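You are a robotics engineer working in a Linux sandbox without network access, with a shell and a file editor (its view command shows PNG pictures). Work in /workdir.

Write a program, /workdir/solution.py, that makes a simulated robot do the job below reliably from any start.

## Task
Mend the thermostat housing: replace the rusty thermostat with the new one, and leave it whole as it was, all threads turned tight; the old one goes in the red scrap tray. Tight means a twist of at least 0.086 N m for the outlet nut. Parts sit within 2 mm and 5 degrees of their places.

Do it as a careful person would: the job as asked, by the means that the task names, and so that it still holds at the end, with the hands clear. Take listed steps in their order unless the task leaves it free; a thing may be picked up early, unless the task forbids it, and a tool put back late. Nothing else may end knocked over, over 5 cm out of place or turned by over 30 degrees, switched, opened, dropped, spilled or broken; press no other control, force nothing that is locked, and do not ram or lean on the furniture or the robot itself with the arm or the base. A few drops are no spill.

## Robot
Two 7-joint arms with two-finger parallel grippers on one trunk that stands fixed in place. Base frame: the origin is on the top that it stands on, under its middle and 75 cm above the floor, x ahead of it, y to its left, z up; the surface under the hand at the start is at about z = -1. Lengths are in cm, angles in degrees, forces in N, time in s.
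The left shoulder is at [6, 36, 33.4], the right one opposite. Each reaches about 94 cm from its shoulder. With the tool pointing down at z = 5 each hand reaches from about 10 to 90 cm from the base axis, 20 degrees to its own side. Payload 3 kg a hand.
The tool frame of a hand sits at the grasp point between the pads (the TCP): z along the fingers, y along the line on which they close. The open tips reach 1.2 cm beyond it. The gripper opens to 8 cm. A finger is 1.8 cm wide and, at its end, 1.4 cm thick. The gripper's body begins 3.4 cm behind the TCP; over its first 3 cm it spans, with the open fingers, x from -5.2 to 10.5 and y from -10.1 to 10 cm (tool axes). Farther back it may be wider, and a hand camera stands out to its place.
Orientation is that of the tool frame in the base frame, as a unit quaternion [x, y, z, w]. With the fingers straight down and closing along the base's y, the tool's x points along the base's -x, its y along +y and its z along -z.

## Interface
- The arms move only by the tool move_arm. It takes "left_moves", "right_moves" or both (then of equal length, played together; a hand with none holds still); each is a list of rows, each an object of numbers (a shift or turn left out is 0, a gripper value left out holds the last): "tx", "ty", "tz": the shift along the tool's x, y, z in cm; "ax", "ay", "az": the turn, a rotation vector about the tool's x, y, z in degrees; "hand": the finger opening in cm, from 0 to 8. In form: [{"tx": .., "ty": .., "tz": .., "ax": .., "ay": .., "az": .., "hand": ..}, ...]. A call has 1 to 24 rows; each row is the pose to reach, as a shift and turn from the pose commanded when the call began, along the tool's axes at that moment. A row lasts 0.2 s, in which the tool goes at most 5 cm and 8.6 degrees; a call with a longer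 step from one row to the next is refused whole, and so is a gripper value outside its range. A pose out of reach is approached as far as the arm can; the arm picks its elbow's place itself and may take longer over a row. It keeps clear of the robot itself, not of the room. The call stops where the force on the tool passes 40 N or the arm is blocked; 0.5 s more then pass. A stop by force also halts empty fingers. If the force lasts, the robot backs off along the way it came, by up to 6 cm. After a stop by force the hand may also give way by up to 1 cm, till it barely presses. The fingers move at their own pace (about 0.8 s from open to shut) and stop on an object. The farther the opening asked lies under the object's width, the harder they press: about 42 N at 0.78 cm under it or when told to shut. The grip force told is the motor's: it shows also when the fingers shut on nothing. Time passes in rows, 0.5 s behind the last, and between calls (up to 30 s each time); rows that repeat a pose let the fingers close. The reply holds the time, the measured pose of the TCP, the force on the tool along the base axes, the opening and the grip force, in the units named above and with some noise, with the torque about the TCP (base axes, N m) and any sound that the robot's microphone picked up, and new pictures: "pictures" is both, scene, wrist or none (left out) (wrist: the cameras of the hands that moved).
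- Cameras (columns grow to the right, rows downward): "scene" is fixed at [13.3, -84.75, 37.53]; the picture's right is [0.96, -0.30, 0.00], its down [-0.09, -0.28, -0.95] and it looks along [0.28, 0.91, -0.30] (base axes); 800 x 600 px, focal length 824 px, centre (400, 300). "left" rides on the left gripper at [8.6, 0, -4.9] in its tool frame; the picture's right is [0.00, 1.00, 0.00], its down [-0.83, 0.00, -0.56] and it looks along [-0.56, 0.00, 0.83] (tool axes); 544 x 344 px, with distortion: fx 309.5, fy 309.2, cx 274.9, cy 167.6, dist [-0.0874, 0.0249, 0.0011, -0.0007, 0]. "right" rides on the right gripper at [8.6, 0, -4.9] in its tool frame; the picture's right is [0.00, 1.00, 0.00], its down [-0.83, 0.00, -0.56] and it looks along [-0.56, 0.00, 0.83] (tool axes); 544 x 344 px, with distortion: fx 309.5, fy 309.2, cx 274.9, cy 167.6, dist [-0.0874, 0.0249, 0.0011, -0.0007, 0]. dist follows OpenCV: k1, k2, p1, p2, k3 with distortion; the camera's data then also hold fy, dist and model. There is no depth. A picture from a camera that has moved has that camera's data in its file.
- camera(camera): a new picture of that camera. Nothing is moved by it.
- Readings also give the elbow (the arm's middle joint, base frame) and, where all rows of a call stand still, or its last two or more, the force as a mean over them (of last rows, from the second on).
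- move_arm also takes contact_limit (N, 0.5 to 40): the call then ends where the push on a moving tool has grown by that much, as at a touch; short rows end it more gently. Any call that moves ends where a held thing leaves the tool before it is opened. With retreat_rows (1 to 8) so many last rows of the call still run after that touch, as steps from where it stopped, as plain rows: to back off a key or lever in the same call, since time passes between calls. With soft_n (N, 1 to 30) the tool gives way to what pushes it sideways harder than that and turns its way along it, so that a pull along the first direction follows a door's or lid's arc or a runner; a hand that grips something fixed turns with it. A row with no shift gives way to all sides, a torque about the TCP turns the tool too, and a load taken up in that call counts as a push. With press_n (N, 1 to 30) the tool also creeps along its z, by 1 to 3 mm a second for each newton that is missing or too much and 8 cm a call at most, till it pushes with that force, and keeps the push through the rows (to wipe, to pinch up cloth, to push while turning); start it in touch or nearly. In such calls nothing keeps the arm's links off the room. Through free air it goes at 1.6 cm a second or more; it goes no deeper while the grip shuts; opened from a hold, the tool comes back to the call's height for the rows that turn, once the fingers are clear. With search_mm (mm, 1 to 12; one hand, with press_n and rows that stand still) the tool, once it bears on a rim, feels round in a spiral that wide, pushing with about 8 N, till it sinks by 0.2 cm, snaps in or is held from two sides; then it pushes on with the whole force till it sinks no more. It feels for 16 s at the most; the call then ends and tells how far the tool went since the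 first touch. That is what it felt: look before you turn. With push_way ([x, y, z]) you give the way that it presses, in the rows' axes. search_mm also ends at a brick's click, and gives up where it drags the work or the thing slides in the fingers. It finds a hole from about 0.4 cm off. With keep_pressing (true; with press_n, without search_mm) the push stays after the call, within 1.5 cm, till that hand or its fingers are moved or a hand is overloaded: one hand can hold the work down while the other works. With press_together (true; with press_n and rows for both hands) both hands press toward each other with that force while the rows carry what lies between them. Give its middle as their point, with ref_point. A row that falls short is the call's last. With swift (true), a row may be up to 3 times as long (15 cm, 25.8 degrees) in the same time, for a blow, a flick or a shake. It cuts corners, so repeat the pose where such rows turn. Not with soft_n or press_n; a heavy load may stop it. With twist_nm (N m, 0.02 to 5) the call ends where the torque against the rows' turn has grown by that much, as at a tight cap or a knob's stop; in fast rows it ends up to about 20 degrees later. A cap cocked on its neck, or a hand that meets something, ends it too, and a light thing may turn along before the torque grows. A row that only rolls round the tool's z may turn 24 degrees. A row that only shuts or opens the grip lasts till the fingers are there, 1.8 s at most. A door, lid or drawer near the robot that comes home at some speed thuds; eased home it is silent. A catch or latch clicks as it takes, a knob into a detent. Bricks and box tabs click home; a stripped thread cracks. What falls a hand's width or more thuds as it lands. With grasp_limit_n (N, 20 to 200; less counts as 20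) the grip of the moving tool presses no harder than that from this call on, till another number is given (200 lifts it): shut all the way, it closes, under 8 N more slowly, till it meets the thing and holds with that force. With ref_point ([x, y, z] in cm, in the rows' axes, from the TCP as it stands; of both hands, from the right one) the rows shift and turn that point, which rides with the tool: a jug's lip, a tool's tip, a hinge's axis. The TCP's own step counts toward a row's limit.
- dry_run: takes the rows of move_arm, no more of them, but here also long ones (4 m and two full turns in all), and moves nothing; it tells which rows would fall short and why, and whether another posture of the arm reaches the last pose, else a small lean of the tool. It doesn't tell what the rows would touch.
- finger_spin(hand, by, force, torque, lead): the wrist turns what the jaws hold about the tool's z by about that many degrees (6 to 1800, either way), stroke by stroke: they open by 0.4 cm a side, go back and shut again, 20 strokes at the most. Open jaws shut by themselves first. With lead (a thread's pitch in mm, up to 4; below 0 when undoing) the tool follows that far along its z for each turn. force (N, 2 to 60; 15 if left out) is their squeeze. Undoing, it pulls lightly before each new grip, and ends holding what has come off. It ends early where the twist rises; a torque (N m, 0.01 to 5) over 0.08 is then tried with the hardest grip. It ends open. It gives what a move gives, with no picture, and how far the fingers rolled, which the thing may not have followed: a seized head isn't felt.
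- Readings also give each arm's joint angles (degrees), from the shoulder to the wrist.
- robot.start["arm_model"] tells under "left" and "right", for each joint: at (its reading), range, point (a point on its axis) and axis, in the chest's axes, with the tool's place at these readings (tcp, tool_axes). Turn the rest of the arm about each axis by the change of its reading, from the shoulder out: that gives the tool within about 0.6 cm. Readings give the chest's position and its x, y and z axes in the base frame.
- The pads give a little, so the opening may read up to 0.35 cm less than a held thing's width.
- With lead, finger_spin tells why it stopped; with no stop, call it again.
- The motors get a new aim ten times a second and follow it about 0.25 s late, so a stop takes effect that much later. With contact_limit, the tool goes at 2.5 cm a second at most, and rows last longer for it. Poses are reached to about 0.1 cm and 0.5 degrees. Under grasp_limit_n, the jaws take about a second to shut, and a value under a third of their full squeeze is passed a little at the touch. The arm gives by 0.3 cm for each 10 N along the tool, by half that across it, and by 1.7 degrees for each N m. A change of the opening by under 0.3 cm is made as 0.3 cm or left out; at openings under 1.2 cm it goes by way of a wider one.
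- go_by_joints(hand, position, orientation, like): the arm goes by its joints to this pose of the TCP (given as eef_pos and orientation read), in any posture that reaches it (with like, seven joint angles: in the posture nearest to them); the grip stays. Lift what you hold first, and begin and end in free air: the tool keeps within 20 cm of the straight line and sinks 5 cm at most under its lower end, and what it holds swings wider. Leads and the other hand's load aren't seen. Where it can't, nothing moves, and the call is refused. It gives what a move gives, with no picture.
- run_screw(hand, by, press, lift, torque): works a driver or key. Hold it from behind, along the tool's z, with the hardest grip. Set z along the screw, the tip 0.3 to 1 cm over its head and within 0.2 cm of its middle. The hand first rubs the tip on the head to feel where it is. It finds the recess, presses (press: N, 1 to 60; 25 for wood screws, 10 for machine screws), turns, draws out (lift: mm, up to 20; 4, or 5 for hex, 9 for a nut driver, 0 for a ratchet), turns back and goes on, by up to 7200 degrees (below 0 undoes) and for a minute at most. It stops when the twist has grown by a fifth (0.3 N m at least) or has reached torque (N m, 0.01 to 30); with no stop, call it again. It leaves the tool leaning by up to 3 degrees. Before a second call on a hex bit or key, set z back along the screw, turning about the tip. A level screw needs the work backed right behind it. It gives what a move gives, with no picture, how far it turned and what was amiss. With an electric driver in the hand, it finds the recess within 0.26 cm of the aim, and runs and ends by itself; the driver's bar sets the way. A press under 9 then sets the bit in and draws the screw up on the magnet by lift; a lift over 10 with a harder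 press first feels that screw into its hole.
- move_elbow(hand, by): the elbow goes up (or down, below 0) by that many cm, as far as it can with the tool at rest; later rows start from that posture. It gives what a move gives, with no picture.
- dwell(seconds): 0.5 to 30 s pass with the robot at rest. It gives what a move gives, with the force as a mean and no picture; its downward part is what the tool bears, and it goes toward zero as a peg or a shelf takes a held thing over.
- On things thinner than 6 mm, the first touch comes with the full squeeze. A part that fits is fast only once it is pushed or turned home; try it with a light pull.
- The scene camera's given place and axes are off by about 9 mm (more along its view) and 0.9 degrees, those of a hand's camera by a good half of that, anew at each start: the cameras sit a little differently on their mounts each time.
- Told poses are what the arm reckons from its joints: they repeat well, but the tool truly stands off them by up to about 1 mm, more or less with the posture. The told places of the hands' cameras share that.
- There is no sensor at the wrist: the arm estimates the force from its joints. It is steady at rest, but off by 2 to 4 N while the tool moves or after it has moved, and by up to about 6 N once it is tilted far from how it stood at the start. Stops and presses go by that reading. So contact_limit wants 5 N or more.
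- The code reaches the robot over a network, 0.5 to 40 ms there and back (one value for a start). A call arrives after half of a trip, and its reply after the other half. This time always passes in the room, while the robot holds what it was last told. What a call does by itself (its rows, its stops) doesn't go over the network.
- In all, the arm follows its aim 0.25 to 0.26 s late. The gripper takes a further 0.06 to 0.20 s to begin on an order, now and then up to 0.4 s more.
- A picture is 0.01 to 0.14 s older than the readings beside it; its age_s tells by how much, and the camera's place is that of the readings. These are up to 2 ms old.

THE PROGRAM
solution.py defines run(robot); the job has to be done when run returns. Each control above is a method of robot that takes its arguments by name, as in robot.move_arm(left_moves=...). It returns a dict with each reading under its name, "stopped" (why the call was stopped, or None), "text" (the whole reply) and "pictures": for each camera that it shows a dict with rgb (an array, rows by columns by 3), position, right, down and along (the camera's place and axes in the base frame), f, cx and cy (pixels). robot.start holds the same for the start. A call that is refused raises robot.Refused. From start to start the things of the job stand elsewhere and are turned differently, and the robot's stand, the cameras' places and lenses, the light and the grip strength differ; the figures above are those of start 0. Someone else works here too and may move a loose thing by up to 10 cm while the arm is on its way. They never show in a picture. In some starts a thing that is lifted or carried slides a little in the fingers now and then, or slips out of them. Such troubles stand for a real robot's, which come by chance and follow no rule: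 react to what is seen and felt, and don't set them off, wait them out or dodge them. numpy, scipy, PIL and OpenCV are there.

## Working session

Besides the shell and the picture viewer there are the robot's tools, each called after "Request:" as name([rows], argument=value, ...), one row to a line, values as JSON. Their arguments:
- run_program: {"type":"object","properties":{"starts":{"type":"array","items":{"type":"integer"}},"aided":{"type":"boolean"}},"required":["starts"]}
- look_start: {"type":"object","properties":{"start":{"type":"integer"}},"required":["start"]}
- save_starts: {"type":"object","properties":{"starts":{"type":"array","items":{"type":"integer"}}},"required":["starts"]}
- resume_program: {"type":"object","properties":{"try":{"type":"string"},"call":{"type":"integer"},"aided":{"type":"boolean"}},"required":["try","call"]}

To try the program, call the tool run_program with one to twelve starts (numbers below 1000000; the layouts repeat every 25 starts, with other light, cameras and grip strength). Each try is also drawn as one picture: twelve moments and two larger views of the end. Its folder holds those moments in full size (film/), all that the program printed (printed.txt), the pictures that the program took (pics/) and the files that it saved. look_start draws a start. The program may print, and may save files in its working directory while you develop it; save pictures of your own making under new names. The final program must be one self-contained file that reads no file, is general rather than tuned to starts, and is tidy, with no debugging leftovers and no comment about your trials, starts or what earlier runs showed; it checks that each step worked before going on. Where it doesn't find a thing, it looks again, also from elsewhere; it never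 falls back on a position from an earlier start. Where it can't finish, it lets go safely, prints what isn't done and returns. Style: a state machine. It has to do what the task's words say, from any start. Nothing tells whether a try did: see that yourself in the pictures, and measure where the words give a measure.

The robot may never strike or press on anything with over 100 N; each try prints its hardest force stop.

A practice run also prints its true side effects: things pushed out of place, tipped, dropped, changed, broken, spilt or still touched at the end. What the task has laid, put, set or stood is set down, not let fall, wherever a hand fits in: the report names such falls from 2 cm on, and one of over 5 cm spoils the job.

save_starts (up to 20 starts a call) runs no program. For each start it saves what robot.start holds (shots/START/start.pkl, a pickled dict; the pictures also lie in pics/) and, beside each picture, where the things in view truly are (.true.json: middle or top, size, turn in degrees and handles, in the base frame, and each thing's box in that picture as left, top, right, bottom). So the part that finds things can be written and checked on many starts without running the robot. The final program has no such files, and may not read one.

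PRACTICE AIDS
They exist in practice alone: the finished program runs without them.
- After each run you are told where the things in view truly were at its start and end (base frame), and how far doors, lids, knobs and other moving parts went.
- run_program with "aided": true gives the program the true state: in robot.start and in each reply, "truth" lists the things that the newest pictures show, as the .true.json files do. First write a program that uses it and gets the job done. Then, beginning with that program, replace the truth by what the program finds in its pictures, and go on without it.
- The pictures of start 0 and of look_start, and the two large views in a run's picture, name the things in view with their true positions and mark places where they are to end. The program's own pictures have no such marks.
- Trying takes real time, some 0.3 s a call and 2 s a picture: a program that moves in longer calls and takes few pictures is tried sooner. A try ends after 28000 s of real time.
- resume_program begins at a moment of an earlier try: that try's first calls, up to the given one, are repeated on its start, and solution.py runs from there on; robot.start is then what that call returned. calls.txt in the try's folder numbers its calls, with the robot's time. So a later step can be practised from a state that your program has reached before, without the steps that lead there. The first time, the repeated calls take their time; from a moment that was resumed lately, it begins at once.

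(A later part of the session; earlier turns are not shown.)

```bash
cd /workdir; cat src/a_*.py src/b_*.py src/c_*.py
```

```text
"""Replace the rusty thermostat of a thermostat housing.

Lengths are in cm and angles in degrees. A tool pose is (x, y, z, yaw, tilt): the fingers point down at tilt 0,
the hand camera looks along the yaw, and the tilt is about the line on which the fingers close.
"""
from collections import Counter, namedtuple
from contextlib import suppress
from enum import Enum, auto
from functools import cache
from itertools import product

import cv2
import numpy as np
from scipy import ndimage
from scipy.spatial import ConvexHull
from scipy.spatial.transform import Rotation


# ---------------------------------------------------------------- the robot's shape

SIDES = {'left': 1.0, 'right': -1.0}
SHOULDER = (6.0, 36.0)
LINKS = [(0, 33.4, 0), (0, 0, -90), (0, 31.6, 90), (8.25, 0, 90), (-8.25, 38.4, -90), (0, 0, 90), (8.8, 20.7, 90)]
JOINT_SIGN = np.array([1, 1, 1, -1, 1, -1, 1.0])
JOINT_ZERO = np.array([0, 0, 0, 0, 0, 180, 180.0])
# The sixth joint is kept above zero, where the wrist would flip over.
JOINT_LOW = np.array([-164, -99, -164, 6, -164, 0, -209.0])
JOINT_HIGH = np.array([164, 99, 164, 174, 164, 179, 119.0])
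# Capsules as (link, one end, other end, radius); link 7 is the tool frame.
ARM_CAPSULES = [
    (0, (-10, 0, 0), (-2, 0, 1), 9.5), (0, (0, 0, 6), (0, 0, 20), 6.8),
    (1, (0, -1, -10), (0, -5, 0), 6.0), (1, (0, -7, 0), (0, 7, 0), 6.0),
    (2, (0, 0, 5), (0, -10, 1), 6.0), (2, (0, -12, 0), (0, -22, 0), 6.0),
    (3, (1, 0, -7), (8.25, 4, 0), 5.6), (4, (0, 0, -5.5), (0, 0, 5.5), 5.5), (4, (0, 0, 4), (-8.25, 8, 0), 5.6),
    (5, (0, 0, -28), (0, 0, -21), 5.6), (5, (0, 3, -18), (0, 5, -16), 4.5), (5, (0, 8, -13), (0, 9, -5), 3.2),
    (5, (0, 8, 0), (0, 0, 0), 4.8), (6, (4, 0, 0), (8.8, 0, 0), 4.8), (6, (8.8, 4, 0), (8.8, -6, 0), 4.6),
    (7, (3, 0, -12.5), (6, 0, -12.5), 3.0), (7, (0, -7.7, -9.2), (0, 7.7, -9.2), 3.0),
    (7, (0, -8, -5.6), (0, 8, -5.6), 2.3), (7, (8.7, 0, -5.3), (8.7, 0, -5.3), 2.0),
    (7, (-4, -1.2, -5.9), (-4, 1.2, -5.9), 1.9), (7, (-3.6, 0, -9), (-3.6, 0, -9), 2.4)]
MAST_CAPSULES = [((0, 0, 1), (0, 0, 5), 5.0), ((-8, 0, 10), (4.3, 0, 10), 2.8), ((0, 0, 11), (-14, 0, 80), 1.8)]
# Balls that fill a finger, as (distance from its pad, place along the tool).
FINGER_BALLS, FINGER_RADIUS = ((0.6, 0.0), (1.3, -1.3), (1.3, -2.6)), 1.0
ARMS_APART = 2.5


def heading(angle):
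    """The level unit vector(s) at this angle from the base's x."""
    angle = np.radians(angle)
    return np.stack([np.cos(angle), np.sin(angle)], -1)


def bearing(vector):
    return np.degrees(np.arctan2(vector[..., 1], vector[..., 0]))


def wrap(angle, period=360.0):
    return (angle + period / 2) % period - period / 2


def turn_z(angle):
    c, s = heading(angle)
    return np.array([[c, -s, 0], [s, c, 0], [0, 0, 1.0]])


def tool_axes(pose):
    """Rotation matrices of tool poses."""
    pose = np.asarray(pose, float)
    yaw, tilt = np.radians(pose[..., 3]), np.radians(pose[..., 4])
    c, s, ct, st = np.cos(yaw), np.sin(yaw), np.cos(tilt), np.sin(tilt)
    return np.stack([np.stack([-c * ct, -s * ct, st], -1), np.stack([-s, c, 0 * c], -1),
                     np.stack([-c * st, -s * st, -ct], -1)], -1)


def pose_of(frame):
    """The tool pose nearest to a frame."""
    return np.array([*frame[:3, 3], bearing(frame[:, 1]) - 90, np.degrees(np.arctan2(frame[2, 0], -frame[2, 2]))])


def link_frames(joints, side):
    """Frames of the links 0 to 7 for any batch of joint angles. The left arm is the right one's mirror image."""
    angles = np.radians(np.asarray(joints) * JOINT_SIGN + JOINT_ZERO)
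    frame = np.zeros(angles.shape[:-1] + (4, 4)) + np.diag([1, -SIDES[side], 1, 1])
    frame[..., :2, 3] = SHOULDER[0], SIDES[side] * SHOULDER[1]
    frames = [frame]
    for i, (a, d, twist) in enumerate(LINKS):
        c, s = np.cos(angles[..., i]), np.sin(angles[..., i])
        ct, st = heading(twist)
        step = np.zeros_like(frame)
        step[..., :3, 0] = np.stack([c, s * ct, s * st], -1)
        step[..., :3, 1] = np.stack([-s, c * ct, c * st], -1)
        step[..., :3, 2] = 0, -st, ct
        step[..., :, 3] = a, -st * d, ct * d, 1
        frame = frame @ step
        frames.append(frame)
    frames[-1] = frames[-1] * [1, -SIDES[side], 1, 1]
    return np.stack(frames, -3)


def roll_out(joints, paths, side):
    """Joint angles along each of a batch of tool paths, and how far the tool falls short on them."""
    joints = np.tile(np.asarray(joints, float), (len(paths), 1))
    wanted = tool_axes(paths)
    track, short = [], []
    for k in range(paths.shape[1]):
        for attempt in range(3):
            frames = link_frames(joints, side)
            tool = frames[:, 7]
            turn = 0.5 * np.cross(tool[:, :3, :3], wanted[:, k], axis=1).sum(2)
            error = np.concatenate([(paths[:, k, :3] - tool[:, :3, 3]) / 30, turn], 1)
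            if attempt == 2:
                break
            axes = frames[:, 1:, :3, 2] * (-SIDES[side] * JOINT_SIGN)[:, None]
            levers = np.cross(axes, tool[:, None, :3, 3] - frames[:, 1:, :3, 3]) / 30
            columns = np.concatenate([levers, axes], 2)
            gram = columns.transpose(0, 2, 1) @ columns + 1e-3 * np.eye(6)
            step = np.degrees(columns @ np.linalg.solve(gram, error[..., None]))[..., 0]
            joints = np.clip(joints + np.clip(step, -25, 25), JOINT_LOW, JOINT_HIGH)
        track.append(joints)
        short.append(30 * np.linalg.norm(error, axis=1))
    return np.stack(track, 1), np.stack(short, 1)


def capsule_balls(capsules):
    """Rows of (link, x, y, z, radius) that fill the capsules."""
    balls = []
    for link, a, b, radius in capsules:
        count = 1 + int(np.ceil(np.linalg.norm(np.subtract(a, b)) / (1.3 * radius)))
        balls += [(link, *point, radius) for point in np.linspace(a, b, count)]
    return np.array(balls)


ARM_BALLS = capsule_balls([c for c in ARM_CAPSULES if c[0] >= 3])


def ball_centres(frames, balls=ARM_BALLS):
    own = frames[..., balls[:, 0].astype(int), :3, :]
    return np.einsum('...nij,nj->...ni', own[..., :3], balls[:, 1:4]) + own[..., 3]


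def placed_capsules(joints, side, last_link=7):
    frames = link_frames(joints, side)
    return [(frames[link, :3] @ (*a, 1), frames[link, :3] @ (*b, 1), radius)
            for link, a, b, radius in ARM_CAPSULES if link <= last_link]


def capsule_distance(points, capsules):
    """Distance from each point to the nearest of the capsules."""
    nearest = np.full(points.shape[:-1], np.inf)
    for a, b, radius in capsules:
        along, offset = np.subtract(b, a), points - a
        share = np.clip(offset @ along / (along @ along + 1e-9), 0, 1)
        offset = offset - share[..., None] * along
        nearest = np.minimum(nearest, np.sqrt(np.einsum('...i,...i', offset, offset)) - radius)
    return nearest


def self_clearance(track, side, other_joints):
    """How far an arm stays from the mast, the other arm and its own column."""
    other = 'left' if side == 'right' else 'right'
    frames = link_frames(track, side)
    centres = ball_centres(frames)
    gaps = np.minimum(capsule_distance(centres, MAST_CAPSULES),
                      capsule_distance(centres, placed_capsules(other_joints, other)) - ARMS_APART) - ARM_BALLS[:, 4]
    outer = ARM_BALLS[:, 0] >= 6
    own = capsule_distance(centres[..., outer, :], placed_capsules(np.zeros(7), side, 0))
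    shoulder = frames[..., 1, :3, :]
    local = np.einsum('...ij,...ni->...nj', shoulder[..., :3], centres[..., outer, :] - shoulder[..., None, :, 3])
    own = np.minimum(own, capsule_distance(local, [c[1:] for c in ARM_CAPSULES if c[0] == 1]))
    return np.minimum(gaps.min(-1), (own - ARM_BALLS[outer, 4]).min(-1)), centres


# ---------------------------------------------------------------- driving one arm

class Trouble(Exception):
    """A step did not work."""


class OutOfReach(Trouble):
    """No hand gets to where a step needs it."""


class Bump(Trouble):
    """An arm has met something."""


def raised(pose, by):
    return np.add(pose, (0, 0, by, 0, 0))


def turned(pose, by):
    return np.add(pose, (0, 0, 0, by, 0))


def subdivide(path, step, turn):
    """The poses after the first one along a path, no more than step and turn apart."""
    poses = []
    for a, b in zip(path[:-1], path[1:]):
        change = np.subtract(b, a)
        count = max(np.linalg.norm(change[:3]) / step, np.linalg.norm(change[3:]) / turn)
        poses += list(np.linspace(a, b, 1 + max(1, int(np.ceil(count - 1e-6))))[1:])
    return poses


class Arm:
    """One arm: its newest readings and the pose it was last told to take."""

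    def __init__(self, robot, side):
        self.robot, self.side, self.sign = robot, side, SIDES[side]
        self.mount, self.calibrated, self.table_colour = np.zeros(6), False, None
        self.read(robot.start)
        self.adopt()

    def read(self, reply):
        self.reply = reply
        self.position = np.array(reply[self.side + '_eef_pos'])
        self.axes = Rotation.from_quat(reply[self.side + '_orientation']).as_matrix()
        self.frame = np.vstack([np.column_stack([self.axes, self.position]), (0, 0, 0, 1)])
        self.joints = np.array(reply[self.side + '_joint angles'])
        self.gap = reply[self.side + '_finger_gap']
        self.force = np.array(reply[self.side + '_wrist_force'])
        self.twist = reply[self.side + '_ft_torque'][2]
        return reply['stopped']

    def stands_at(self, pose, distance, angle):
        miss = Rotation.from_matrix(self.axes.T @ tool_axes(pose)).magnitude()
        return np.linalg.norm(self.position - pose[:3]) < distance and np.degrees(miss) < angle

    def adopt(self):
        """Go on from where the tool stands."""
        self.aim = self.position, self.axes
        self.pose = pose_of(self.frame)

    def rows(self, poses):
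        position, axes = self.aim
        rows, before = [], np.zeros(3)
        for pose in poses:
            turn = Rotation.from_matrix(axes.T @ tool_axes(pose)).as_rotvec(degrees=True)
            long_way = turn * (1 - 360 / max(np.linalg.norm(turn), 1e-9))
            before = min(turn, long_way, key=lambda option: np.linalg.norm(option - before))
            values = [*(axes.T @ (pose[:3] - position)), *before]
            rows.append(dict(zip(('tx', 'ty', 'tz', 'ax', 'ay', 'az'), (round(float(v), 4) for v in values))))
        return rows

    def play(self, poses, openings=None, **options):
        """Go through the poses, a row each. Returns why the arm stopped, or None."""
        for first in range(0, len(poses), 24):
            part = np.array(poses[first:first + 24])
            rows = self.rows(part)
            for row, opening in zip(rows, (openings or [])[first:]):
                row['hand'] = float(opening)
            stopped = self.read(self.robot.move_arm(**{self.side + '_moves': rows}, **options))
            if not stopped and not self.stands_at(part[-1], 1.5, 4.0):
                stopped = 'fell short'
            if stopped:
                self.adopt()
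                return stopped
            self.pose = part[-1]
            self.aim = self.pose[:3], tool_axes(self.pose)
        return None

    def go(self, *path, opening=None, step=3.0, turn=7.5, **options):
        """Go along a path by so many cm and degrees a row. Returns why the arm stopped, or None."""
        path = np.array([self.pose, *path])
        path[1:, 3] -= 360 * np.round((path[1, 3] - path[0, 3]) / 360)
        poses = subdivide(path, step, turn)
        return self.play(poses, None if opening is None else [opening] * len(poses), **options)

    def move(self, *path, **options):
        """Go along a path on which nothing is expected to stop the tool."""
        self.complain(self.go(*path, **options))

    def complain(self, stopped):
        if stopped:
            raise (Bump if 'force' in stopped else Trouble)(f'the {self.side} arm stopped: {stopped}')

    def lower(self, pose, step=0.5):
        """Go down to a pose slowly, ready to stop at a touch."""
        self.move(pose, step=step, contact_limit=14)

    def settle(self, pose, tolerance):
        """Go to a pose in free air and take out what the tool misses it by."""
        self.move(pose, step=1.0)
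        for _ in range(8):
            miss = self.position - pose[:3]
            if np.linalg.norm(miss * (1, 1, 0.4)) < tolerance and self.stands_at(pose, 1.0, 0.6):
                break
            self.aim = self.aim[0] + 0.6 * miss, self.aim[1] if self.stands_at(pose, 1.0, 0.6) else self.axes
            self.move(pose)

    def jaws(self, opening, limit=200):
        self.move(self.pose, opening=opening, grasp_limit_n=limit)
        return self.gap

    def is_held_back(self):
        """Whether what the jaws grip resists a light pull upward."""
        pose, bearing_down = self.pose, self.force[2]
        self.move(raised(pose, 0.35), step=0.12)
        pull = bearing_down - self.force[2]
        self.move(pose, step=0.12)
        return pull > 3.5

    def reaches(self, path):
        try:
            reply = self.robot.dry_run(**{self.side + '_moves': self.rows(path)})
        except self.robot.Refused:
            return False
        return 'fall short' not in reply['text']

    def take_posture(self, joints):
        """Go to these joint angles through free air."""
        tool = link_frames(joints, self.side)[7]
        stopped = self.read(self.robot.go_by_joints(
            hand=self.side, position=tool[:3, 3].tolist(), like=[float(angle) for angle in joints],
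            orientation=Rotation.from_matrix(tool[:3, :3]).as_quat().tolist()))
        self.adopt()
        self.complain(stopped)
```

```bash
cd /workdir; cat src/d_*.py src/e_*.py src/f_*.py
```

```text
# ---------------------------------------------------------------- the things' shapes

def frame_at(position, yaw=0.0):
    frame = np.eye(4)
    frame[:3, :3], frame[:3, 3] = turn_z(yaw), position
    return frame


def nudge(change):
    """The frame of a shift and a rotation vector in radians."""
    frame = frame_at(change[:3])
    frame[:3, :3] = Rotation.from_rotvec(change[3:]).as_matrix()
    return frame


def carried(frame, points):
    return points @ frame[:3, :3].T + frame[:3, 3]


def within(frame, points):
    return (points - frame[:3, 3]) @ frame[:3, :3]


def angle_between(frame, other):
    return np.degrees(np.arccos(np.clip((np.trace(frame[:3, :3].T @ other[:3, :3]) - 1) / 2, -1, 1)))


class Solid:
    """A convex piece of one paint. Only the outline of a crisp one is measured."""

    def __init__(self, paint, corners, crisp=True):
        self.paint, self.corners, self.crisp = paint, np.asarray(corners, float), crisp
        self.faces = np.unique(ConvexHull(self.corners).equations.round(5), axis=0)
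        self.centre = self.corners.mean(0)
        self.radius = np.linalg.norm(self.corners - self.centre, axis=1).max()

    def distance(self, points):
        """At least how far the points are from the solid."""
        return (points @ self.faces[:, :3].T + self.faces[:, 3]).max(-1)

    def hit(self, origin, rays):
        """How far each unit ray goes before it meets the solid."""
        lengths = np.full(len(rays), np.inf)
        toward = self.centre - origin
        near = rays @ toward > np.sqrt(max(toward @ toward - self.radius ** 2, 0))
        if near.any():
            slope = rays[near] @ self.faces[:, :3].T + 1e-12
            reach = -(self.faces[:, :3] @ origin + self.faces[:, 3]) / slope
            enter, leave = np.where(slope < 0, reach, 0).max(1), np.where(slope > 0, reach, np.inf).min(1)
            lengths[near] = np.where(enter < leave, enter, np.inf)
        return lengths


def rings(profile, sides):
    around = heading(np.arange(sides) * 360 / sides)
    return np.concatenate([np.column_stack([radius * around, np.full(sides, z)]) for radius, z in profile])


def post(paint, *profile, at=(0, 0), sides=24, crisp=True):
    """An upright solid from (radius, height) pairs."""
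    return Solid(paint, rings(profile, sides) + (*at, 0), crisp)


def spout(paint, *profile, angle, height, crisp=True):
    """A level solid from (radius, distance from the middle) pairs."""
    return Solid(paint, carried(frame_at((0, 0, height), angle), rings(profile, 16)[:, [2, 1, 0]]), crisp)


def block(paint, xs, ys, zs, crisp=True):
    return Solid(paint, [(x, y, z) for x in xs for y in ys for z in zs], crisp)


BULK_WAYS = np.vstack([rings(heading(np.array([0, 27, 60])), 8), (0, 0, 1)])

# How high over a thing's bottom the fingertips stand, its width there, the jaws' opening, and the angles that fit.
Grip = namedtuple('Grip', 'tips width opening yaws tilts', defaults=[range(0, 360, 20), (0, -15, 15, -28, 30, 42, 52)])


class Thing:
    """Something rigid, the parts that it bears, and the frame in which it was last known to be."""

    def __init__(self, name, solids, frame=None, period=360, grip=None):
        self.name, self.own_solids, self.frame, self.period, self.grip = name, solids, frame, period, grip
        self.bear({})

    def bear(self, parts):
        """From now on it bears these parts, each in a frame relative to its own."""
        self.parts = parts
        self.solids = self.own_solids + [Solid(solid.paint, carried(frame, solid.corners), solid.crisp)
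                                         for part, frame in parts.items() for solid in part.solids]
        self.corners = np.vstack([solid.corners for solid in self.solids])
        self.radius = np.linalg.norm(self.corners[:, :2], axis=1).max()
        self.bulk = (self.corners @ BULK_WAYS.T).max(0)

    def distance(self, points, closely=-np.inf):
        """Roughly how far the points are from its bulk; those that are closely by it, from its very solids."""
        local = within(self.frame, points)
        distances = np.linalg.norm(local, axis=-1) - self.bulk.max()
        near = distances < 12
        distances[near] = (local[near] @ BULK_WAYS.T - self.bulk).max(-1)
        close = distances < closely
        distances[close] = np.min([solid.distance(local[close]) for solid in self.solids], 0)
        return distances

    @property
    def wide(self):
        return self.radius > 2

    @property
    def alike_all_round(self):
        return self.period <= 60

    @property
    def top(self):
        return carried(self.frame, self.corners)[:, 2].max()

    @property
    def place(self):
        return self.frame[:3, 3]

    @property
    def yaw(self):
        return bearing(self.frame[:, 0])

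    @property
    def lean(self):
        return np.degrees(np.arccos(np.clip(self.frame[2, 2], -1, 1)))


def first_hits(things, origin, targets):
    """For the rays toward the targets: the solids that they may meet, which one each meets (-1: none), and where."""
    rays = targets - origin
    rays /= np.linalg.norm(rays, axis=1, keepdims=True)
    solids, lengths = [], [np.full(len(rays), 1e6)]
    for thing in things:
        local = within(thing.frame, origin), rays @ thing.frame[:3, :3]
        solids += thing.solids
        lengths += [solid.hit(*local) for solid in thing.solids]
    return solids, np.argmin(lengths, 0) - 1, origin + np.min(lengths, 0)[:, None] * rays


STUD_ANGLES = np.array([0.0, 120.0, 240.0])
STUDS = 5.0 * heading(STUD_ANGLES)
THERMOSTAT_SEAT, OUTLET_SEAT, NUT_SEAT, STUD_TOP = 2.2, 5.2, 7.2, 8.3
PITCH, THREAD_FLATS = 0.125, 36
TRAY_FLOOR = 0.4
NUT_PINCH, NUT_SLACK = 1.1, 1.85
NUT_RESTS = (0, 98, 180)
ROUND = 1


def webs(paint, zs):
    corners = block(paint, (3.3, 4.3), (-0.3, 0.3), zs).corners
    return [Solid(paint, corners @ turn_z(angle).T, crisp=False) for angle in STUD_ANGLES]


def thermostat_solids(metal, rubber):
    return [post(metal, (1.4, 0), (1.4, 2.6), crisp=False), post(rubber, (2.7, 2.6), (2.7, 2.83), sides=36),
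            post(metal, (2.37, 2.83), (2.37, 2.85), sides=36), post(metal, (1.0, 2.83), (1.0, 3.9), (0.82, 4.1))]


def finger_solids(gap):
    solids = []
    for ys in np.outer([1, -1], gap / 2 + np.array([0, 0.4, 0.94, 1.43, 2.2])):
        solids += [block('black', (-0.87, 0.87), ys[:2], (-3, 1), crisp=False),
                   block('black', (-0.87, 0.87), ys[1:3], (-3, 1)), block('grey', (-0.87, 0.87), ys[2:4], (-0.6, 1)),
                   block('grey', (-1, 1), ys[2::2], (-3, -0.6), crisp=False)]
    return solids


HOUSING = [block('black', (-4.4, 6.1), (-6.4, 6.4), (0, 0.6), crisp=False),
           block('grey', (-4.5, 6.2), (-6.5, 6.5), (0.6, 0.65)), post('grey', (3.47, 0.65), (3.47, 4.8), sides=36),
           *(Solid('grey', [(*3.47 * heading(first + angle), z) for angle in range(0, 61, 10) for z in (4.8, 5.2)])
             for first in range(0, 360, 60)),
           spout('grey', (1.41, 3), (1.41, 7.5), angle=180, height=2.8),
           spout('grey', (0.9, 3), (0.9, 8), angle=-60, height=2.8),
           spout('brass', (1.0, 3.3), (1.0, 4.6), angle=60, height=2.8, crisp=False),
           spout('green', (0.75, 4.6), (0.75, 6.62), angle=60, height=2.8), *webs('grey', (0.65, 4.8)),
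           *(post('grey', (0.92, 0.65), (0.92, 5.2), at=stud) for stud in STUDS),
           *(post('grey', (0.39, 5.2), (0.39, 8.1), (0.26, STUD_TOP), at=stud, sides=16) for stud in STUDS)]
OUTLET = [post('black', (3.49, 0), (3.49, 0.6), sides=36), post('black', (2.45, 0.6), (2.45, 1.7)),
          post('black', (1.6, 1.7), (1.6, 5.5)), post('black', (1.71, 5.5), (1.59, 6)), *webs('black', (0, 1.2)),
          *(post('black', (0.92, 0), (0.92, 2), at=stud) for stud in STUDS)]
NUT = [post('brass', (0.8, 0), (0.85, 0.12)),
       Solid('brass', np.vstack([rings([(0.75, 0.12), (0.75, 1.0)], 6), rings([(0.62, 1.1)], 18)]))]
TRAY = [Solid('red', np.vstack([rings([(0.6, 0), (1.2, 3)], 12) + (x, y, 0) for x in (-6.3, 6.3) for y in (-4.3, 4.3)]))]
LEAFLET = [Solid('plain', [(x, y, z) for y in (-21, 21) for x, z in ((0, 0), (0.3, 0), (13.6, 26.5))]),
           block('plain', (0.3, 19.3), (-21, 21), (0, 0.3), crisp=False)]


# ---------------------------------------------------------------- seeing

# Mean and spread of log(red / green), log(blue / green) and log brightness, each relative to the blue table top.
PAINTS = {
    'table': ((0.0, 0.0, -0.1), (0.06, 0.055, 0.5)),
    'grey': ((0.20, -0.24, 0.45), (0.06, 0.07, 0.40)),
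    'black': ((0.19, -0.20, -0.9), (0.08, 0.09, 0.45)),
    'brass': ((0.38, -0.85, 0.25), (0.08, 0.22, 0.5)),
    'rust': ((0.75, -0.7, -0.15), (0.18, 0.2, 0.5)),
    'green': ((-0.85, -0.85, 0.0), (0.35, 0.25, 0.5)),
    'red': ((1.4, -0.25, -0.4), (0.35, 0.15, 0.55))}
MIXES = {'plain': {'grey': 1, 'black': 1}, 'rubber': {'grey': 0.5, 'black': 1}, 'brown': {'rust': 1, 'brass': 1}}
LOOKALIKES = {'grey': ('grey', 'rubber'), 'black': ('black', 'rubber'),
              'brass': ('brass', 'brown'), 'brown': ('brass', 'brown')}
MOUNT_LEEWAY = np.array([0.4, 0.4, 0.8, 0.008, 0.008, 0.008])


class Picture:
    """A hand camera's picture, with the odds of each paint at each pixel."""

    def __init__(self, shot, arm, body):
        self.arm = arm
        self.told = frame_at(shot['position'])
        self.told[:3, :3] = np.column_stack([shot['right'], shot['down'], shot['along']])
        self.focus, self.centre = np.array([shot['f'], shot['fy']]), np.array([shot['cx'], shot['cy']])
        self.distortion = shot['dist']
        self.fingers = Thing('fingers', finger_solids(arm.gap), arm.frame)
        self.rgb = cv2.GaussianBlur(np.float32(shot['rgb']), (0, 0), 0.7)
        red, green, blue = np.moveaxis(np.log(self.rgb + 4), 2, 0)
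        colour = np.stack([red - green, blue - green, (red + green + blue) / 3], -1)
        known = arm.table_colour
        blueness = np.percentile((blue - red)[green > 3.5], 88) if known is None else known[1] - known[0]
        bluish = (blue - red > blueness - 0.15) & (green > 3.5)
        if known is None or bluish.mean() > 0.03:
            arm.table_colour = np.median(colour[bluish], 0)
        colour -= arm.table_colour
        odds = [(1 + (((colour - np.float32(mean)) / np.float32(spread)) ** 2).sum(2) / 8) ** -5.5 / np.prod(spread)
                for mean, spread in PAINTS.values()]
        self.odds = dict(zip(PAINTS, np.float32(odds / (sum(odds) + 1e-3))))
        for mix, shares in MIXES.items():
            self.odds[mix] = sum(share * self.odds[paint] for paint, share in shares.items())
        self.clear = np.ones(self.rgb.shape[:2], np.float32)
        ball = rings([(0.5, -1), (1.1, -0.4), (1.1, 0.4), (0.5, 1)], 8)
        for a, b, radius in body:
            self.hide(np.vstack([a + radius * ball, b + radius * ball]))
        self.beside_robot = self.clear > 0
        for solid in self.fingers.solids:
            self.hide(carried(arm.frame, solid.corners * (1, 1, 1.3)))

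    def hide(self, corners):
        corners = corners[within(self.frame, corners)[:, 2] > 1]
        if len(corners):
            cv2.fillConvexPoly(self.clear, cv2.convexHull(np.int32(self.pixels(corners))), 0)

    def hide_thing(self, thing, paints=None):
        for solid in thing.solids:
            if paints is None or solid.paint in paints:
                self.hide(carried(thing.frame, solid.corners))

    @property
    def frame(self):
        return self.told @ nudge(self.arm.mount)

    def pixels(self, points):
        local = within(self.frame, points)
        x, y = np.moveaxis(local[..., :2] / np.maximum(local[..., 2:], 0.1), -1, 0)
        k1, k2, p1, p2, _ = self.distortion
        r2 = np.minimum(x * x + y * y, 2)
        scale = 1 + k1 * r2 + k2 * r2 * r2 + 2 * (p1 * np.clip(y, -2, 2) + p2 * np.clip(x, -2, 2))
        return np.stack([x * scale + p2 * r2, y * scale + p1 * r2], -1) * self.focus + self.centre

    def shows(self, points, margin=4):
        pixels = self.pixels(points)
        inside = np.clip(pixels, margin, np.subtract(self.rgb.shape[1::-1], 1 + margin))
        return (pixels == inside).all(-1) & self.beside_robot[np.int32(inside[..., 1]), np.int32(inside[..., 0])]

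    def outline(self, thing, others, spacing):
        """Points on a thing's visible outline, the step of one pixel outward at each, and the paint inside."""
        camera = self.frame
        points, steps, owners = [np.zeros((0, 3))], [np.zeros((0, 3))], []
        for index, solid in enumerate(thing.solids):
            corners = carried(thing.frame, solid.corners)
            local = within(camera, corners)
            if not solid.crisp or local[:, 2].min() < 0.5:
                continue
            flat = local[:, :2] / local[:, 2:] * self.focus
            hull = cv2.convexHull(np.float32(flat), returnPoints=False)[:, 0]
            after = np.roll(hull, -1)
            lengths = np.minimum(np.linalg.norm(flat[after] - flat[hull], axis=1), 600)
            along = np.interp(np.arange(0.5, lengths.sum(), spacing), np.r_[0, lengths.cumsum()], range(len(hull) + 1))
            edge = along.astype(int)
            tangents = corners[after[edge]] - corners[hull[edge]]
            found = corners[hull[edge]] + (along - edge)[:, None] * tangents
            outward = np.cross(tangents, found - camera[:3, 3])
            size = within(camera, found)[:, 2:] / self.focus[0]
            points.append(found)
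            steps.append(size * outward / np.linalg.norm(outward, axis=1, keepdims=True))
            owners += [index] * len(found)
        points, steps, owners = np.concatenate(points), np.concatenate(steps), np.array(owners, int)
        seen = self.shows(points)
        points, steps, owners = points[seen], steps[seen], owners[seen]
        targets = np.concatenate([points + offset * steps for offset in (-0.5, 0.5, 2.5)])
        solids, met, _ = first_hits([thing, *others], camera[:3, 3], targets)
        paints = np.array([solid.paint for solid in solids] + [''])
        inner, outer, beyond = met.reshape(3, -1)
        keep = (inner == owners) & (paints[outer] != paints[owners]) & (paints[beyond] == paints[outer])
        return points[keep], steps[keep], paints[owners[keep]]

    def edges(self, points, steps, paints, reach):
        """How many pixels outward of each outline point the picture has its edge, and how sure that is."""
        offsets = np.arange(-reach - 3, reach + 4)
        where = np.float32(self.pixels(points[:, None] + offsets[:, None] * steps[:, None]))
        colours = cv2.remap(self.rgb, where, None, cv2.INTER_LINEAR, borderMode=cv2.BORDER_REPLICATE)
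        odds = np.zeros(where.shape[:2])
        for paint in set(paints):
            odds[paints == paint] = cv2.remap(self.odds[paint], where[paints == paint], None, cv2.INTER_LINEAR)
        slope = np.linalg.norm(colours[:, 3:-1] - colours[:, 1:-3], axis=2)
        before, here, after = slope[:, :-2], slope[:, 1:-1], slope[:, 2:]
        inside, outside = np.maximum(odds[:, :-6], odds[:, 1:-5]), np.minimum(odds[:, 5:-1], odds[:, 6:])
        sure = (here > before) * (here >= after) * here / (here + 10) * np.clip(1.5 * (inside - outside), 0, 1)
        best = np.arange(len(points)), np.argmax(sure / (1 + (offsets[3:-3] / reach) ** 2), 1)
        shift = 0.5 * (after - before)[best] / np.maximum((2 * here - before - after)[best], 1e-3)
        return offsets[3:-3][best[1]] + np.clip(shift, -0.5, 0.5), sure[best]


def levers(frame, points, ways):
    """How far the points go along their ways for each shift and turn of a frame that carries them."""
    ways = ways @ frame[:3, :3]
    return np.hstack([ways, np.cross(within(frame, points), ways)])


def align(pictures, thing, others, freedom, yaw=0.0, calibrate=False, reaches=(10, 6, 4, 3, 2), lax=1.0):
    """Move a thing till its outline lies on the pictures' edges. Returns the share that does.

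    The freedom is how far it may shift and turn, along level axes at the yaw. Calibrating also moves the camera.
    """
    arm = pictures[0].arm
    frame, pivot = thing.frame, frame_at(thing.place, yaw)
    leeway = np.r_[freedom[:3], np.radians(freedom[3:]), MOUNT_LEEWAY * calibrate]
    change, share = np.r_[np.zeros(6), arm.mount * calibrate], 0.0
    for reach in reaches:
        rows, misses, weights, slack = [], [], [], []
        for picture in pictures:
            jobs = [(thing, [*others, picture.fingers], 1)] + [(picture.fingers, [], 0)] * calibrate
            for measured, hiding, moves in jobs:
                points, steps, paints = picture.outline(measured, hiding, 3.0)
                if len(points):
                    miss, sure = picture.edges(points, steps, paints, reach)
                    gain = steps / (steps ** 2).sum(1, keepdims=True)
                    rows.append(np.hstack([moves * levers(pivot, points, gain), -levers(picture.frame, points, gain)]))
                    misses.append(miss)
                    weights.append(sure)
                    slack.append(1.0 + 0.04 * np.linalg.norm(gain, axis=1))
        if sum(map(len, rows)) < 10:
            return 0.0
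        rows, misses, weights = np.concatenate(rows), np.concatenate(misses), np.concatenate(weights)
        wanted, scaled, left = misses + rows @ change, rows * leeway, misses
        for scale in reach * np.array([1, 0.5, 0.3, 0.3]):
            weighted = scaled.T * weights / (1 + (left / scale) ** 2) ** 2 / 2.0
            change = leeway * np.linalg.solve(weighted @ scaled + np.eye(12), weighted @ wanted)
            left = wanted - rows @ change
        share = np.mean((abs(left) < lax * np.concatenate(slack)) & (weights > 0.15))
        thing.frame = pivot @ nudge(change[:6]) @ np.linalg.inv(pivot) @ frame
        if calibrate:
            arm.mount = change[6:]
    return share


def plan_view(pictures, points, paints):
    """The odds of each paint at a grid of points, over all the pictures that show them."""
    total, count = [0.015] * len(paints), 0.1
    for picture in pictures:
        where = np.float32(picture.pixels(points))
        shown = cv2.remap(picture.clear, where, None, cv2.INTER_NEAREST)
        total = [known + shown * cv2.remap(picture.odds[paint], where, None, cv2.INTER_LINEAR)
                 for known, paint in zip(total, paints)]
        count = count + shown
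    return [known / count for known in total]


def probes(thing, eye, ground):
    """Points on a thing and on the ground round it as seen from the eye, and their paints."""
    corners = carried(thing.frame, thing.corners)
    floor = corners[:, 2].min()
    shadow = (eye + (corners - eye) * (eye[2] - floor) / (eye[2] - corners[:, 2:]))[:, :2]
    margin = 0.16 * np.ptp(shadow, axis=0)
    xs, ys = np.linspace(shadow.min(0) - margin, shadow.max(0) + margin, 30).T
    targets = np.stack([*np.meshgrid(xs, ys), np.full((30, 30), floor)], -1).reshape(-1, 3)
    solids, met, points = first_hits([thing], eye, targets)
    away, nearest = ndimage.distance_transform_edt(met.reshape(30, 30) < 0, return_indices=True)
    heights = points.reshape(30, 30, 3)[tuple(nearest)].reshape(-1, 3)[:, 2:]
    keep = (away.ravel() < 3.2) & (away.ravel() != 1)
    points = eye + (targets - eye) * (eye[2] - heights) / (eye[2] - floor)
    return points[keep], [solids[index].paint if index >= 0 else ground for index in met[keep]]


def likely_frames(pictures, thing, frames, span, cell, ground, count):
    """The best matches of a thing's paints among the frames, each shifted by up to span in x and y."""
    centre = frames[0][:3, 3]
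    eye = pictures[0].frame[:3, 3] if len(pictures) == 1 else centre + (0, 0, 200)
    sets = [probes(Thing(thing.name, thing.solids, frame), eye, ground) for frame in frames]
    sets = [(np.int32(np.round((points - centre) / (cell, cell, 2 * cell))), paints) for points, paints in sets]
    pad = max(abs(cells[:, :2]).max() for cells, _ in sets)
    half = np.int32(np.divide(span, cell))
    grid = np.stack(np.meshgrid(*(cell * np.arange(-n - pad, n + pad + 1) for n in half), 0, indexing='ij'), -1)
    wanted = {(level, paint) for cells, paints in sets for level, paint in zip(cells[:, 2], paints)}
    layers = {}
    for level in {level for level, _ in wanted}:
        keys = [key for key in wanted if key[0] == level]
        points = grid[:, :, 0] + centre + (0, 0, 2 * cell * level)
        layers.update(zip(keys, plan_view(pictures, points, [paint for _, paint in keys])))
    scores = []
    for cells, paints in sets:
        sums = {paint: np.zeros(2 * half + 1, np.float32) for paint in set(paints)}
        for (i, j, level), paint in zip(cells + (pad, pad, 0), paints):
            sums[paint] += layers[level, paint][i:i + 2 * half[0] + 1, j:j + 2 * half[1] + 1]
        scores.append(np.average([np.log(0.05 + total / paints.count(paint)) for paint, total in sums.items()], 0,
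                                 [min(paints.count(paint), 8) for paint in sums]))
    scores, found = np.array(scores), []
    for _ in range(count):
        k, i, j = np.unravel_index(scores.argmax(), scores.shape)
        found.append((np.exp(scores[k, i, j]), frame_at((*cell * ((i, j) - half), 0)) @ frames[k]))
        for layer, frame in zip(scores, frames):
            if angle_between(frame, frames[k]) < 35:
                cv2.circle(layer, (int(j), int(i)), int(0.6 * thing.radius / cell), -9, -1)
    return found


def spot(pictures, thing, frames, span, others, count, rise=0.0):
    """Put a thing where its paints and its outline match best, but not on one of its kind. Returns how well they do."""
    cell, results = 0.25 * thing.radius ** 0.5, []
    for score, thing.frame in likely_frames(pictures, thing, frames, span, cell, 'table', count):
        if not results or score > 0.7 * results[0][1]:
            share = align(pictures, thing, others, (2, 2, rise, 0, 0, 10), reaches=(10, 6, 4, 3))
            if not any(other.name == thing.name and np.linalg.norm(other.place - thing.place) < 1 for other in others):
                results.append((share * score, score, thing.frame))
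    match, _, thing.frame = max(results, key=lambda result: result[0], default=(0, 0, frames[0]))
    return match


def likely_places(pictures, part, others, low, high):
    """The places in a box where the pictures show most of a part's paint that is not another thing's."""
    paint = part.solids[0].paint
    for picture, thing in product(pictures, others):
        picture.hide_thing(thing, ('plain', *LOOKALIKES[paint]))
    cell = 0.3 * part.radius ** 0.5
    grid = np.stack(np.meshgrid(*(np.arange(*ends, cell) for ends in zip(low, high)), indexing='ij'), -1)
    votes = np.prod([0.2 + plan_view([picture], grid.reshape(len(grid), -1, 3), [paint])[0] for picture in pictures], 0)
    votes = ndimage.gaussian_filter(votes.reshape(grid.shape[:3]), 0.4 * part.radius / cell, mode='constant')
    peaks = votes == ndimage.maximum_filter(votes, 5)
    return grid[peaks][np.argsort(-votes[peaks])[:30]]


def tumble(pictures, part, others, place):
    """Turn a part about a place into the way that it lies in the pictures. Returns how well it matches them."""
    leans, sway = (range(0, 181, 30), 20) if part.wide else (NUT_RESTS, 2)
    freedom, rough, fine = (1, 1, 1, sway, sway, 20), [], []
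    for lean, roll in product(leans, range(0, part.period, 30)):
        for way in np.linspace(0, 360, max(1, round(12 * heading(lean)[1])), endpoint=False):
            turn = frame_at(place, way) @ nudge([0, 0, 0, 0, np.radians(lean), 0]) @ frame_at(0, roll)
            part.frame = turn @ frame_at(-part.corners.mean(0))
            rough.append((align(pictures, part, others, freedom, reaches=(16, 10, 6, 4)), part.frame))
    for _, part.frame in sorted(rough, key=lambda result: -result[0])[:10]:
        fine.append((align(pictures, part, others, freedom, reaches=(6, 4, 3, 2, 2), lax=0.35), part.frame))
    _, part.frame = max(fine, key=lambda result: result[0])
    return align(pictures, part, others, freedom, reaches=[2])


def seat_camera(pictures):
    """Find roughly how the camera sits on its mount, from the fingers that it shows."""
    arm, fingers = pictures[0].arm, pictures[0].fingers
    shifts = np.mgrid[-1.4:1.5:0.1, -1.4:1.5:0.1, -2.4:2.5:0.15].reshape(3, -1).T
    points, steps, paints = pictures[0].outline(fingers, [], 12)
    scores = np.zeros(len(shifts))
    for point, step, paint in zip(points, steps, paints):
        moved = point - shifts @ pictures[0].frame[:3, :3].T
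        where = np.float32(pictures[0].pixels(np.stack([moved - 3 * step, moved + 3 * step])))
        for picture in pictures:
            inside, outside = cv2.remap(picture.odds[paint], where, None, cv2.INTER_LINEAR, None, cv2.BORDER_REPLICATE)
            scores += inside * (1.2 - outside)
    arm.mount = np.r_[arm.mount[:3] + shifts[scores.argmax()], np.zeros(3)]
```

```bash
cd /workdir; cat src/g_*.py
```

```text
# ---------------------------------------------------------------- getting about and finding things

# Joint angles from where an arm begins its work to where it waits; it swings folded up, clear of the walls.
SWING = np.array([[60, -22, 0, 135, 0, 67, 0], [20, -45, 0, 158, 0, 67, 0],
                  [-80, -45, 0, 158, 0, 67, 0], [-90, 0, 0, 110, 0, 70, 0.0]])
READY, ASIDE = SWING[0], SWING[-1]
HUB = np.array([26.0, 0.0, 24.0])
TABLE_CELLS = np.stack(np.meshgrid(np.arange(-40.0, 80), np.arange(-65.0, 66), indexing='ij'), -1)
WALL_MARGIN, ELBOW_ROOM = 1.5, 8.0
# What a way costs: beginning it afresh, changing arms for it, a way that is hard to go, and one that cannot be gone.
FRESH_START, CHANGE_OF_ARMS, AWKWARD, HOPELESS = 5.0, 15.0, 20.0, 100.0
BATCH = 64
# Which pose of a way stands above the task's first one.
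ABOVE = 5
NEAR_VIEW, FAR_VIEW = (6, 10, 15, 22), (22, 32)


def routes(start, tasks, heights):
    """Ways from a pose through each task's poses: up, across straight or by the hub, turning either way, and down."""
    options = []
    short_turn = wrap(tasks[:, 0, 3] - start[3])
    for turn in (short_turn, short_turn - np.copysign(360, short_turn)):
        work = tasks.copy()
        work[..., 3] += (start[3] + turn - tasks[:, 0, 3])[:, None]
        first = np.tile(start, (len(tasks), 1, 1))
        straight = np.linspace(first[:, 0], work[:, 0], 5, axis=1)
        straight[..., 2] = np.maximum(straight[..., 2], heights[:, None])
        detour = straight[:, [0, 0, 2, 4, 4]]
        detour[:, 1:4, :3] = HUB
        options += [np.concatenate([first, across, work], 1) for across in (straight, detour)]
    return np.stack(options)


def shortfall(margins, least, wanted):
    """The cost of the narrowest margin along each way."""
    margin = margins.min(1)
    return HOPELESS * (margin < least) + AWKWARD * np.clip((wanted - margin) / (wanted - least), 0, 2) ** 2


def view_tasks(place, yaws, heights):
    """Poses from which the hand camera shows a place."""
    return np.array([[[*(place[:2] - heading(yaw) * (slope * (height + 5) - 8.6)), place[2] + height, yaw, 0]]
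                     for height in heights for slope in (0.6, 0.85) for yaw in yaws])


class Bench:
    """The things on the table, and the arms that move among them."""

    def __init__(self, robot, things):
        self.robot, self.things = robot, list(things)
        self.arms = [Arm(robot, side) for side in SIDES]
        self.arm = None
        self.table, self.bare, self.wall = -0.5, None, None
        self.held, self.hold = None, None
        self.homes, self.lost, self.hemmed_in, self.barred = {}, [], set(), []

    def other(self, arm):
        return self.arms[1 - self.arms.index(arm)]

    def host(self, part):
        """The thing that bears a part, or the part itself."""
        return next((thing for thing in self.things if part in thing.parts), part)

    def frame(self, part):
        host = self.host(part)
        return part.frame if host is part else host.frame @ host.parts[part]

    def around(self, thing):
        return [other for other in [*self.things, self.held] if other not in (thing, None)]

    def stands(self, thing):
        return thing.lean < 15 and abs(thing.place[2] - self.table) < 0.3

    def detach(self, part):
        """A part is no longer where it was: in the hand, on a host or on the table."""
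        host = self.host(part)
        part.frame = self.frame(part)
        if part is self.held:
            part.frame, self.held = self.arm.frame @ self.hold, None
        elif host is part:
            self.things.remove(part)
        else:
            host.bear({other: frame for other, frame in host.parts.items() if other is not part})

    def lose(self, part, why):
        """Note that a part has to be searched for. Returns the trouble to raise."""
        self.detach(part)
        self.lost.append(part)
        self.hemmed_in.discard(part)
        return Trouble(f'the {part.name} {why}')

    def crossing_heights(self, start, ends):
        """How high the tool has to go so that its load and its body pass over what stands near each straight way."""
        hang, width = 2.5, 9.0
        if self.held:
            load = carried(self.arm.frame @ self.hold, self.held.corners) - self.arm.position
            span = np.linalg.norm(load[:, :2], axis=1).max()
            hang, width = 1.0 - load[:, 2].min() + span * (self.held.lean > 15), span + 3.5
        ways = np.linspace(start[:3], ends[:, :3], 24) * (1, 1, 0) + (0, 0, self.table + 2)
        heights = np.full(len(ends), self.table + hang + 0.5)
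        for thing in self.things:
            if thing.top < HUB[2]:
                distance = thing.distance(ways).min(0)
                heights = np.maximum(heights, thing.top + np.select([distance < width, distance < 15], [hang, 0], -99))
        return heights

    def rate(self, arm, tasks, opening=3.0, spare=None, afresh=True):
        """The best way for an arm through each task, and what it costs. The spare thing is meant to be touched."""
        if len(tasks) > BATCH:
            halves = [self.rate(arm, half, opening, spare, afresh) for half in np.array_split(tasks, 2)]
            return [np.concatenate(results) for results in zip(*halves)]
        joints, others = (READY, ASIDE) if afresh else (arm.joints, self.other(arm).joints)
        start = pose_of(link_frames(READY, arm.side)[7]) if afresh else arm.pose
        options = routes(start, tasks, self.crossing_heights(start, tasks[:, 0]))
        ways = options.reshape(-1, *options.shape[2:])
        poses = np.linspace(ways[:, :-1], ways[:, 1:], 5, axis=2)[:, :, 1:].reshape(len(ways), -1, 5)
        track, short = roll_out(joints, poses, arm.side)
        poses, track, short = poses[:, 3:], track[:, 3:], short[:, 3:]
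        own, centres = self_clearance(track, arm.side, others)
        fingers = np.array([(0, side * (opening / 2 + y), z) for side in (-1, 1) for y, z in FINGER_BALLS])
        tips = poses[:, :, None, :3] + np.einsum('...ij,nj->...ni', tool_axes(poses), fingers)
        from_wall = -(centres[..., :2] @ self.wall[:2] + self.wall[2]) - WALL_MARGIN
        room = (np.minimum(centres[..., 2] - self.table, from_wall) - ARM_BALLS[:, 4]).min(-1)
        centres, radii = np.concatenate([centres, tips], 2), np.r_[ARM_BALLS[:, 4], [FINGER_RADIUS] * len(fingers)]
        for thing in self.things:
            if thing is not spare:
                room = np.minimum(room, (thing.distance(centres, 3.0) - radii).min(-1))
        play = np.minimum(track - JOINT_LOW, JOINT_HIGH - track).min(-1)
        costs = (shortfall(own, 0.5, 6) + shortfall(room, 0.3, 3) + shortfall(play, 1.5, 12)
                 + HOPELESS * (short.max(1) > 1) + (abs(np.diff(ways, axis=1)).sum(1) * (2, 2, 2, 1, 2)).sum(1) / 100)
        if self.held:
            costs += (ways[:, :, 2].max(1) - ways[:, -1, 2]) / 2
        for place in self.barred:
            costs += HOPELESS * (np.linalg.norm(ways[:, ABOVE, :3] - place, axis=1) < 4)
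        costs = costs.reshape(len(options), -1)
        return costs.min(0), options[costs.argmin(0), range(len(tasks))]

    def approach(self, tasks, opening=None, spare=None, extra=lambda arm: 0.0, limit=HOPELESS):
        """Bring a hand above the first pose of the easiest task. Returns which task that is."""
        @cache
        def rated(arm, afresh):
            costs, ways = self.rate(arm, np.array(tasks), opening or self.arm.gap + 1, spare, afresh)
            return costs + extra(arm), ways

        options = [(self.arm, False, 0), (self.arm, True, FRESH_START)]
        options += [] if self.held else [(self.other(self.arm), True, CHANGE_OF_ARMS)]
        if rated(self.arm, False)[0].min() > FRESH_START:
            options.sort(key=lambda option: rated(*option[:2])[0].min() + option[2])
        for arm, afresh, _ in options[:1] + [option for option in options[1:] if option[1]]:
            costs, ways = rated(arm, afresh)
            if afresh and costs.min() < limit:
                self.take_up(arm)
            for index in np.argsort(costs)[:24]:
                if costs[index] < limit and arm.reaches(ways[index][1:]):
                    self.travel(ways[index], None if self.held else opening)
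                    return index
        raise OutOfReach('no hand gets there')

    def travel(self, way, opening):
        """Go up and across. After a bump all ways are gone more slowly, and none to the same place."""
        step = (2.0 if self.held else 3.0) / (1 + len(self.barred))
        try:
            self.arm.move(way[1], step=step)
            self.arm.move(*way[2:ABOVE + 1], opening=opening, step=step)
        except Bump:
            self.barred.append(way[ABOVE, :3])
            raise

    def withdraw(self):
        """Lift the working hand clear of everything, into the posture from which it begins."""
        arm = self.arm
        ready = pose_of(link_frames(READY, arm.side)[7])
        _, (way,) = self.rate(arm, np.array([[ready]]), afresh=False)
        arm.move(way[1], step=2.5)
        arm.play(subdivide(way[1:], 3.0, 7.5))
        with suppress(self.robot.Refused):
            arm.take_posture(READY)

    def take_up(self, arm):
        """Let this arm work, with the other one out of its way."""
        way_in = SWING[-2::-1] if self.arm else [READY]
        if self.arm:
            self.withdraw()
        if arm is not self.arm:
            self.arm = None
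            for joints in SWING[1:]:
                self.other(arm).take_posture(joints)
            for joints in way_in:
                arm.take_posture(joints)
            self.arm = arm

    def look(self, arm=None):
        arm = arm or self.arm
        other = self.other(arm)
        body = MAST_CAPSULES + placed_capsules(arm.joints, arm.side, 3) + placed_capsules(other.joints, other.side)
        picture = Picture(self.robot.camera(camera=arm.side)['pictures'][arm.side], arm, body)
        if self.held:
            self.held.frame = arm.frame @ self.hold
            picture.hide_thing(self.held)
        return picture

    def views(self, place, heights, spare=None):
        """Pictures of a place from three sides, each with empty jaws at another opening."""
        arm = self.arm
        for yaw, opening in ((50, 7.0), (130, 4.0), (210, 1.5)):
            tasks = view_tasks(place, -arm.sign * (yaw + np.arange(-30, 31, 15)), heights)
            prices = tasks[:, 0, 2] - tasks[0, 0, 2] + abs(tasks[:, 0, 3] + arm.sign * yaw) / 15
            with suppress(OutOfReach):
                self.approach(tasks, opening, spare, lambda other: prices + HOPELESS * (other is not arm))
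                arm.jaws(0 if self.held else opening)
                yield self.look()

    def sees(self, thing, *pictures):
        """Bring a thing's frame up to date from pictures. Returns whether they show it."""
        before, others = thing.frame, self.around(thing)
        rise = 0.0 if self.arm.calibrated else 1.0
        seen = align(pictures, thing, others, (0.7, 0.7, rise, 0, 0, 5)) > 0.45
        if not seen:
            frames = [frame_at(before[:3, 3], yaw) @ frame_at(-before[:3, 3]) @ before
                      for yaw in np.arange(0, thing.period, 10) - thing.period // 20 * 10]
            seen = (spot(pictures, thing, frames, (18, 18), others, 8, rise) > 0.25
                    and align(pictures, thing, others, (0.7, 0.7, rise, 0, 0, 5)) > 0.5)
        thing.frame = frame_at((0, 0, before[2, 3] - thing.place[2])) @ thing.frame if seen else before
        return seen

    def guesses(self, thing):
        """Places on the table at which to look for a thing: where it was, then ever farther from there."""
        places = np.array([(*place, self.table) for place in [thing.place[:2], *product((12, 30), (-35, 0, 35))]])
        return places[np.argsort(np.linalg.norm(places - thing.place, axis=1))]

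    def find(self, thing):
        """Look for a thing, from elsewhere if need be. Returns whether it was in view where it was thought to be."""
        place = thing.place
        if self.sees(thing, self.look()):
            return np.linalg.norm(thing.place - place) < 1.5
        if not any(self.sees(thing, picture) for picture in self.views(place, FAR_VIEW)):
            raise self.lose(thing, 'is not to be seen')
        return False

    def search(self, thing, hint):
        """Look all over the table for a lost thing, and see how it lies."""
        last = thing.frame
        for guess in self.guesses(thing):
            pictures = list(self.views(guess, FAR_VIEW))
            thing.frame = frame_at(guess, bearing(last[:, 0]))
            if pictures and (thing.wide and self.sees(thing, *pictures) or self.traces(thing, pictures, hint)):
                if self.stands(thing):
                    turn = wrap(thing.yaw - bearing(last[:, 0]), thing.period)
                    thing.frame = frame_at((*thing.place[:2], self.table), bearing(last[:, 0]) + turn)
                self.lost.remove(thing)
                self.things.append(thing)
                return
        thing.frame = last
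        raise Trouble(f'the {thing.name} is nowhere to be seen')

    def traces(self, part, pictures, hint):
        """Take a close look wherever the pictures show a fallen part's paint, and at a hint. Returns whether it lies there."""
        if part.period > 120:
            return False
        places = likely_places(pictures, part, self.things, part.place - (22, 22, part.radius), part.place + (22, 22, 15))
        bare = self.cells()[self.bare]
        places = [place for place in places if np.linalg.norm((bare - place)[:, :2], axis=1).min() < 2]
        for place in places[:1] + [hint] + places[1:3]:
            pictures = list(self.views(place, np.add(NEAR_VIEW, part.radius)))
            if len(pictures) > 1:
                if place is not hint:
                    place = likely_places(pictures, part, self.things, place - 3 * part.radius, place + 3 * part.radius)[0]
                if tumble(pictures, part, self.things, place) > 0.6:
                    return True
        return False

    def calibrate(self, thing):
        """Measure the camera's mount from views round a thing; the first camera also measures the table's height."""
        arm = self.arm
        sights = [(picture, thing.place) for picture in self.views(thing.place + (0, 0, 4), (10, 14, 20, 28), thing)
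                  if self.sees(thing, picture)]
        if len(sights) < 2 or np.ptp([place for _, place in sights], axis=0).max() > 1.5:
            self.find(thing)
            raise Trouble(f'the {thing.name} was not seen in one place from two sides')
        pictures, freedom = [picture for picture, _ in sights], (1, 1, not self.other(arm).calibrated, 0, 0, 5)
        if align(pictures, thing, self.around(thing), freedom, calibrate=True, reaches=(16, 10, 6, 4, 3, 2, 2)) < 0.45:
            raise Trouble(f'the views of the {thing.name} do not agree')
        arm.calibrated = True

    def set_table(self, height):
        """All the things stand on a table of this height."""
        self.table = height
        for thing in self.things:
            thing.frame = frame_at((*thing.place[:2], height), thing.yaw)

    def cells(self):
        return np.dstack([TABLE_CELLS, np.full(TABLE_CELLS.shape[:2], self.table)])

    def map_table(self, pictures, board):
        """Note which cells are table top with nothing tall on it, and the wall along its edge behind a board."""
        cells = self.cells()
        bare = [plan_view([picture], cells, ['table'])[0] > 0.5 for picture in pictures]
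        covered = [thing.distance(cells) < 1.5 for thing in self.things if thing is not board]
        self.bare = ndimage.binary_opening(ndimage.binary_closing(np.any(bare + covered, 0)))
        edges = ConvexHull(TABLE_CELLS[self.bare]).equations
        edges = edges[edges[:, :2] @ heading(board.yaw) > 0.85]
        self.wall = edges[np.argmax(edges @ (*carried(board.frame, board.corners)[:, :2].mean(0), 1))]

    def free_places(self, thing, margin, near, count, apart):
        """Places apart from each other where a thing can stand on the table, the nearest first."""
        cells = self.cells()
        room = ndimage.distance_transform_edt(self.bare & (cells[..., 0] > 0))
        for other in self.around(thing):
            room = np.minimum(room, other.distance(cells) - ELBOW_ROOM * (other in self.hemmed_in))
        cells, places = cells[room > thing.radius + margin], []
        while len(cells) and len(places) < count:
            places.append(cells[np.linalg.norm(cells[:, :2] - near[:2], axis=1).argmin()])
            cells = cells[np.linalg.norm(cells - places[-1], axis=1) > apart]
        if not places:
            raise Trouble(f'there is no room for the {thing.name}')
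        return places
```

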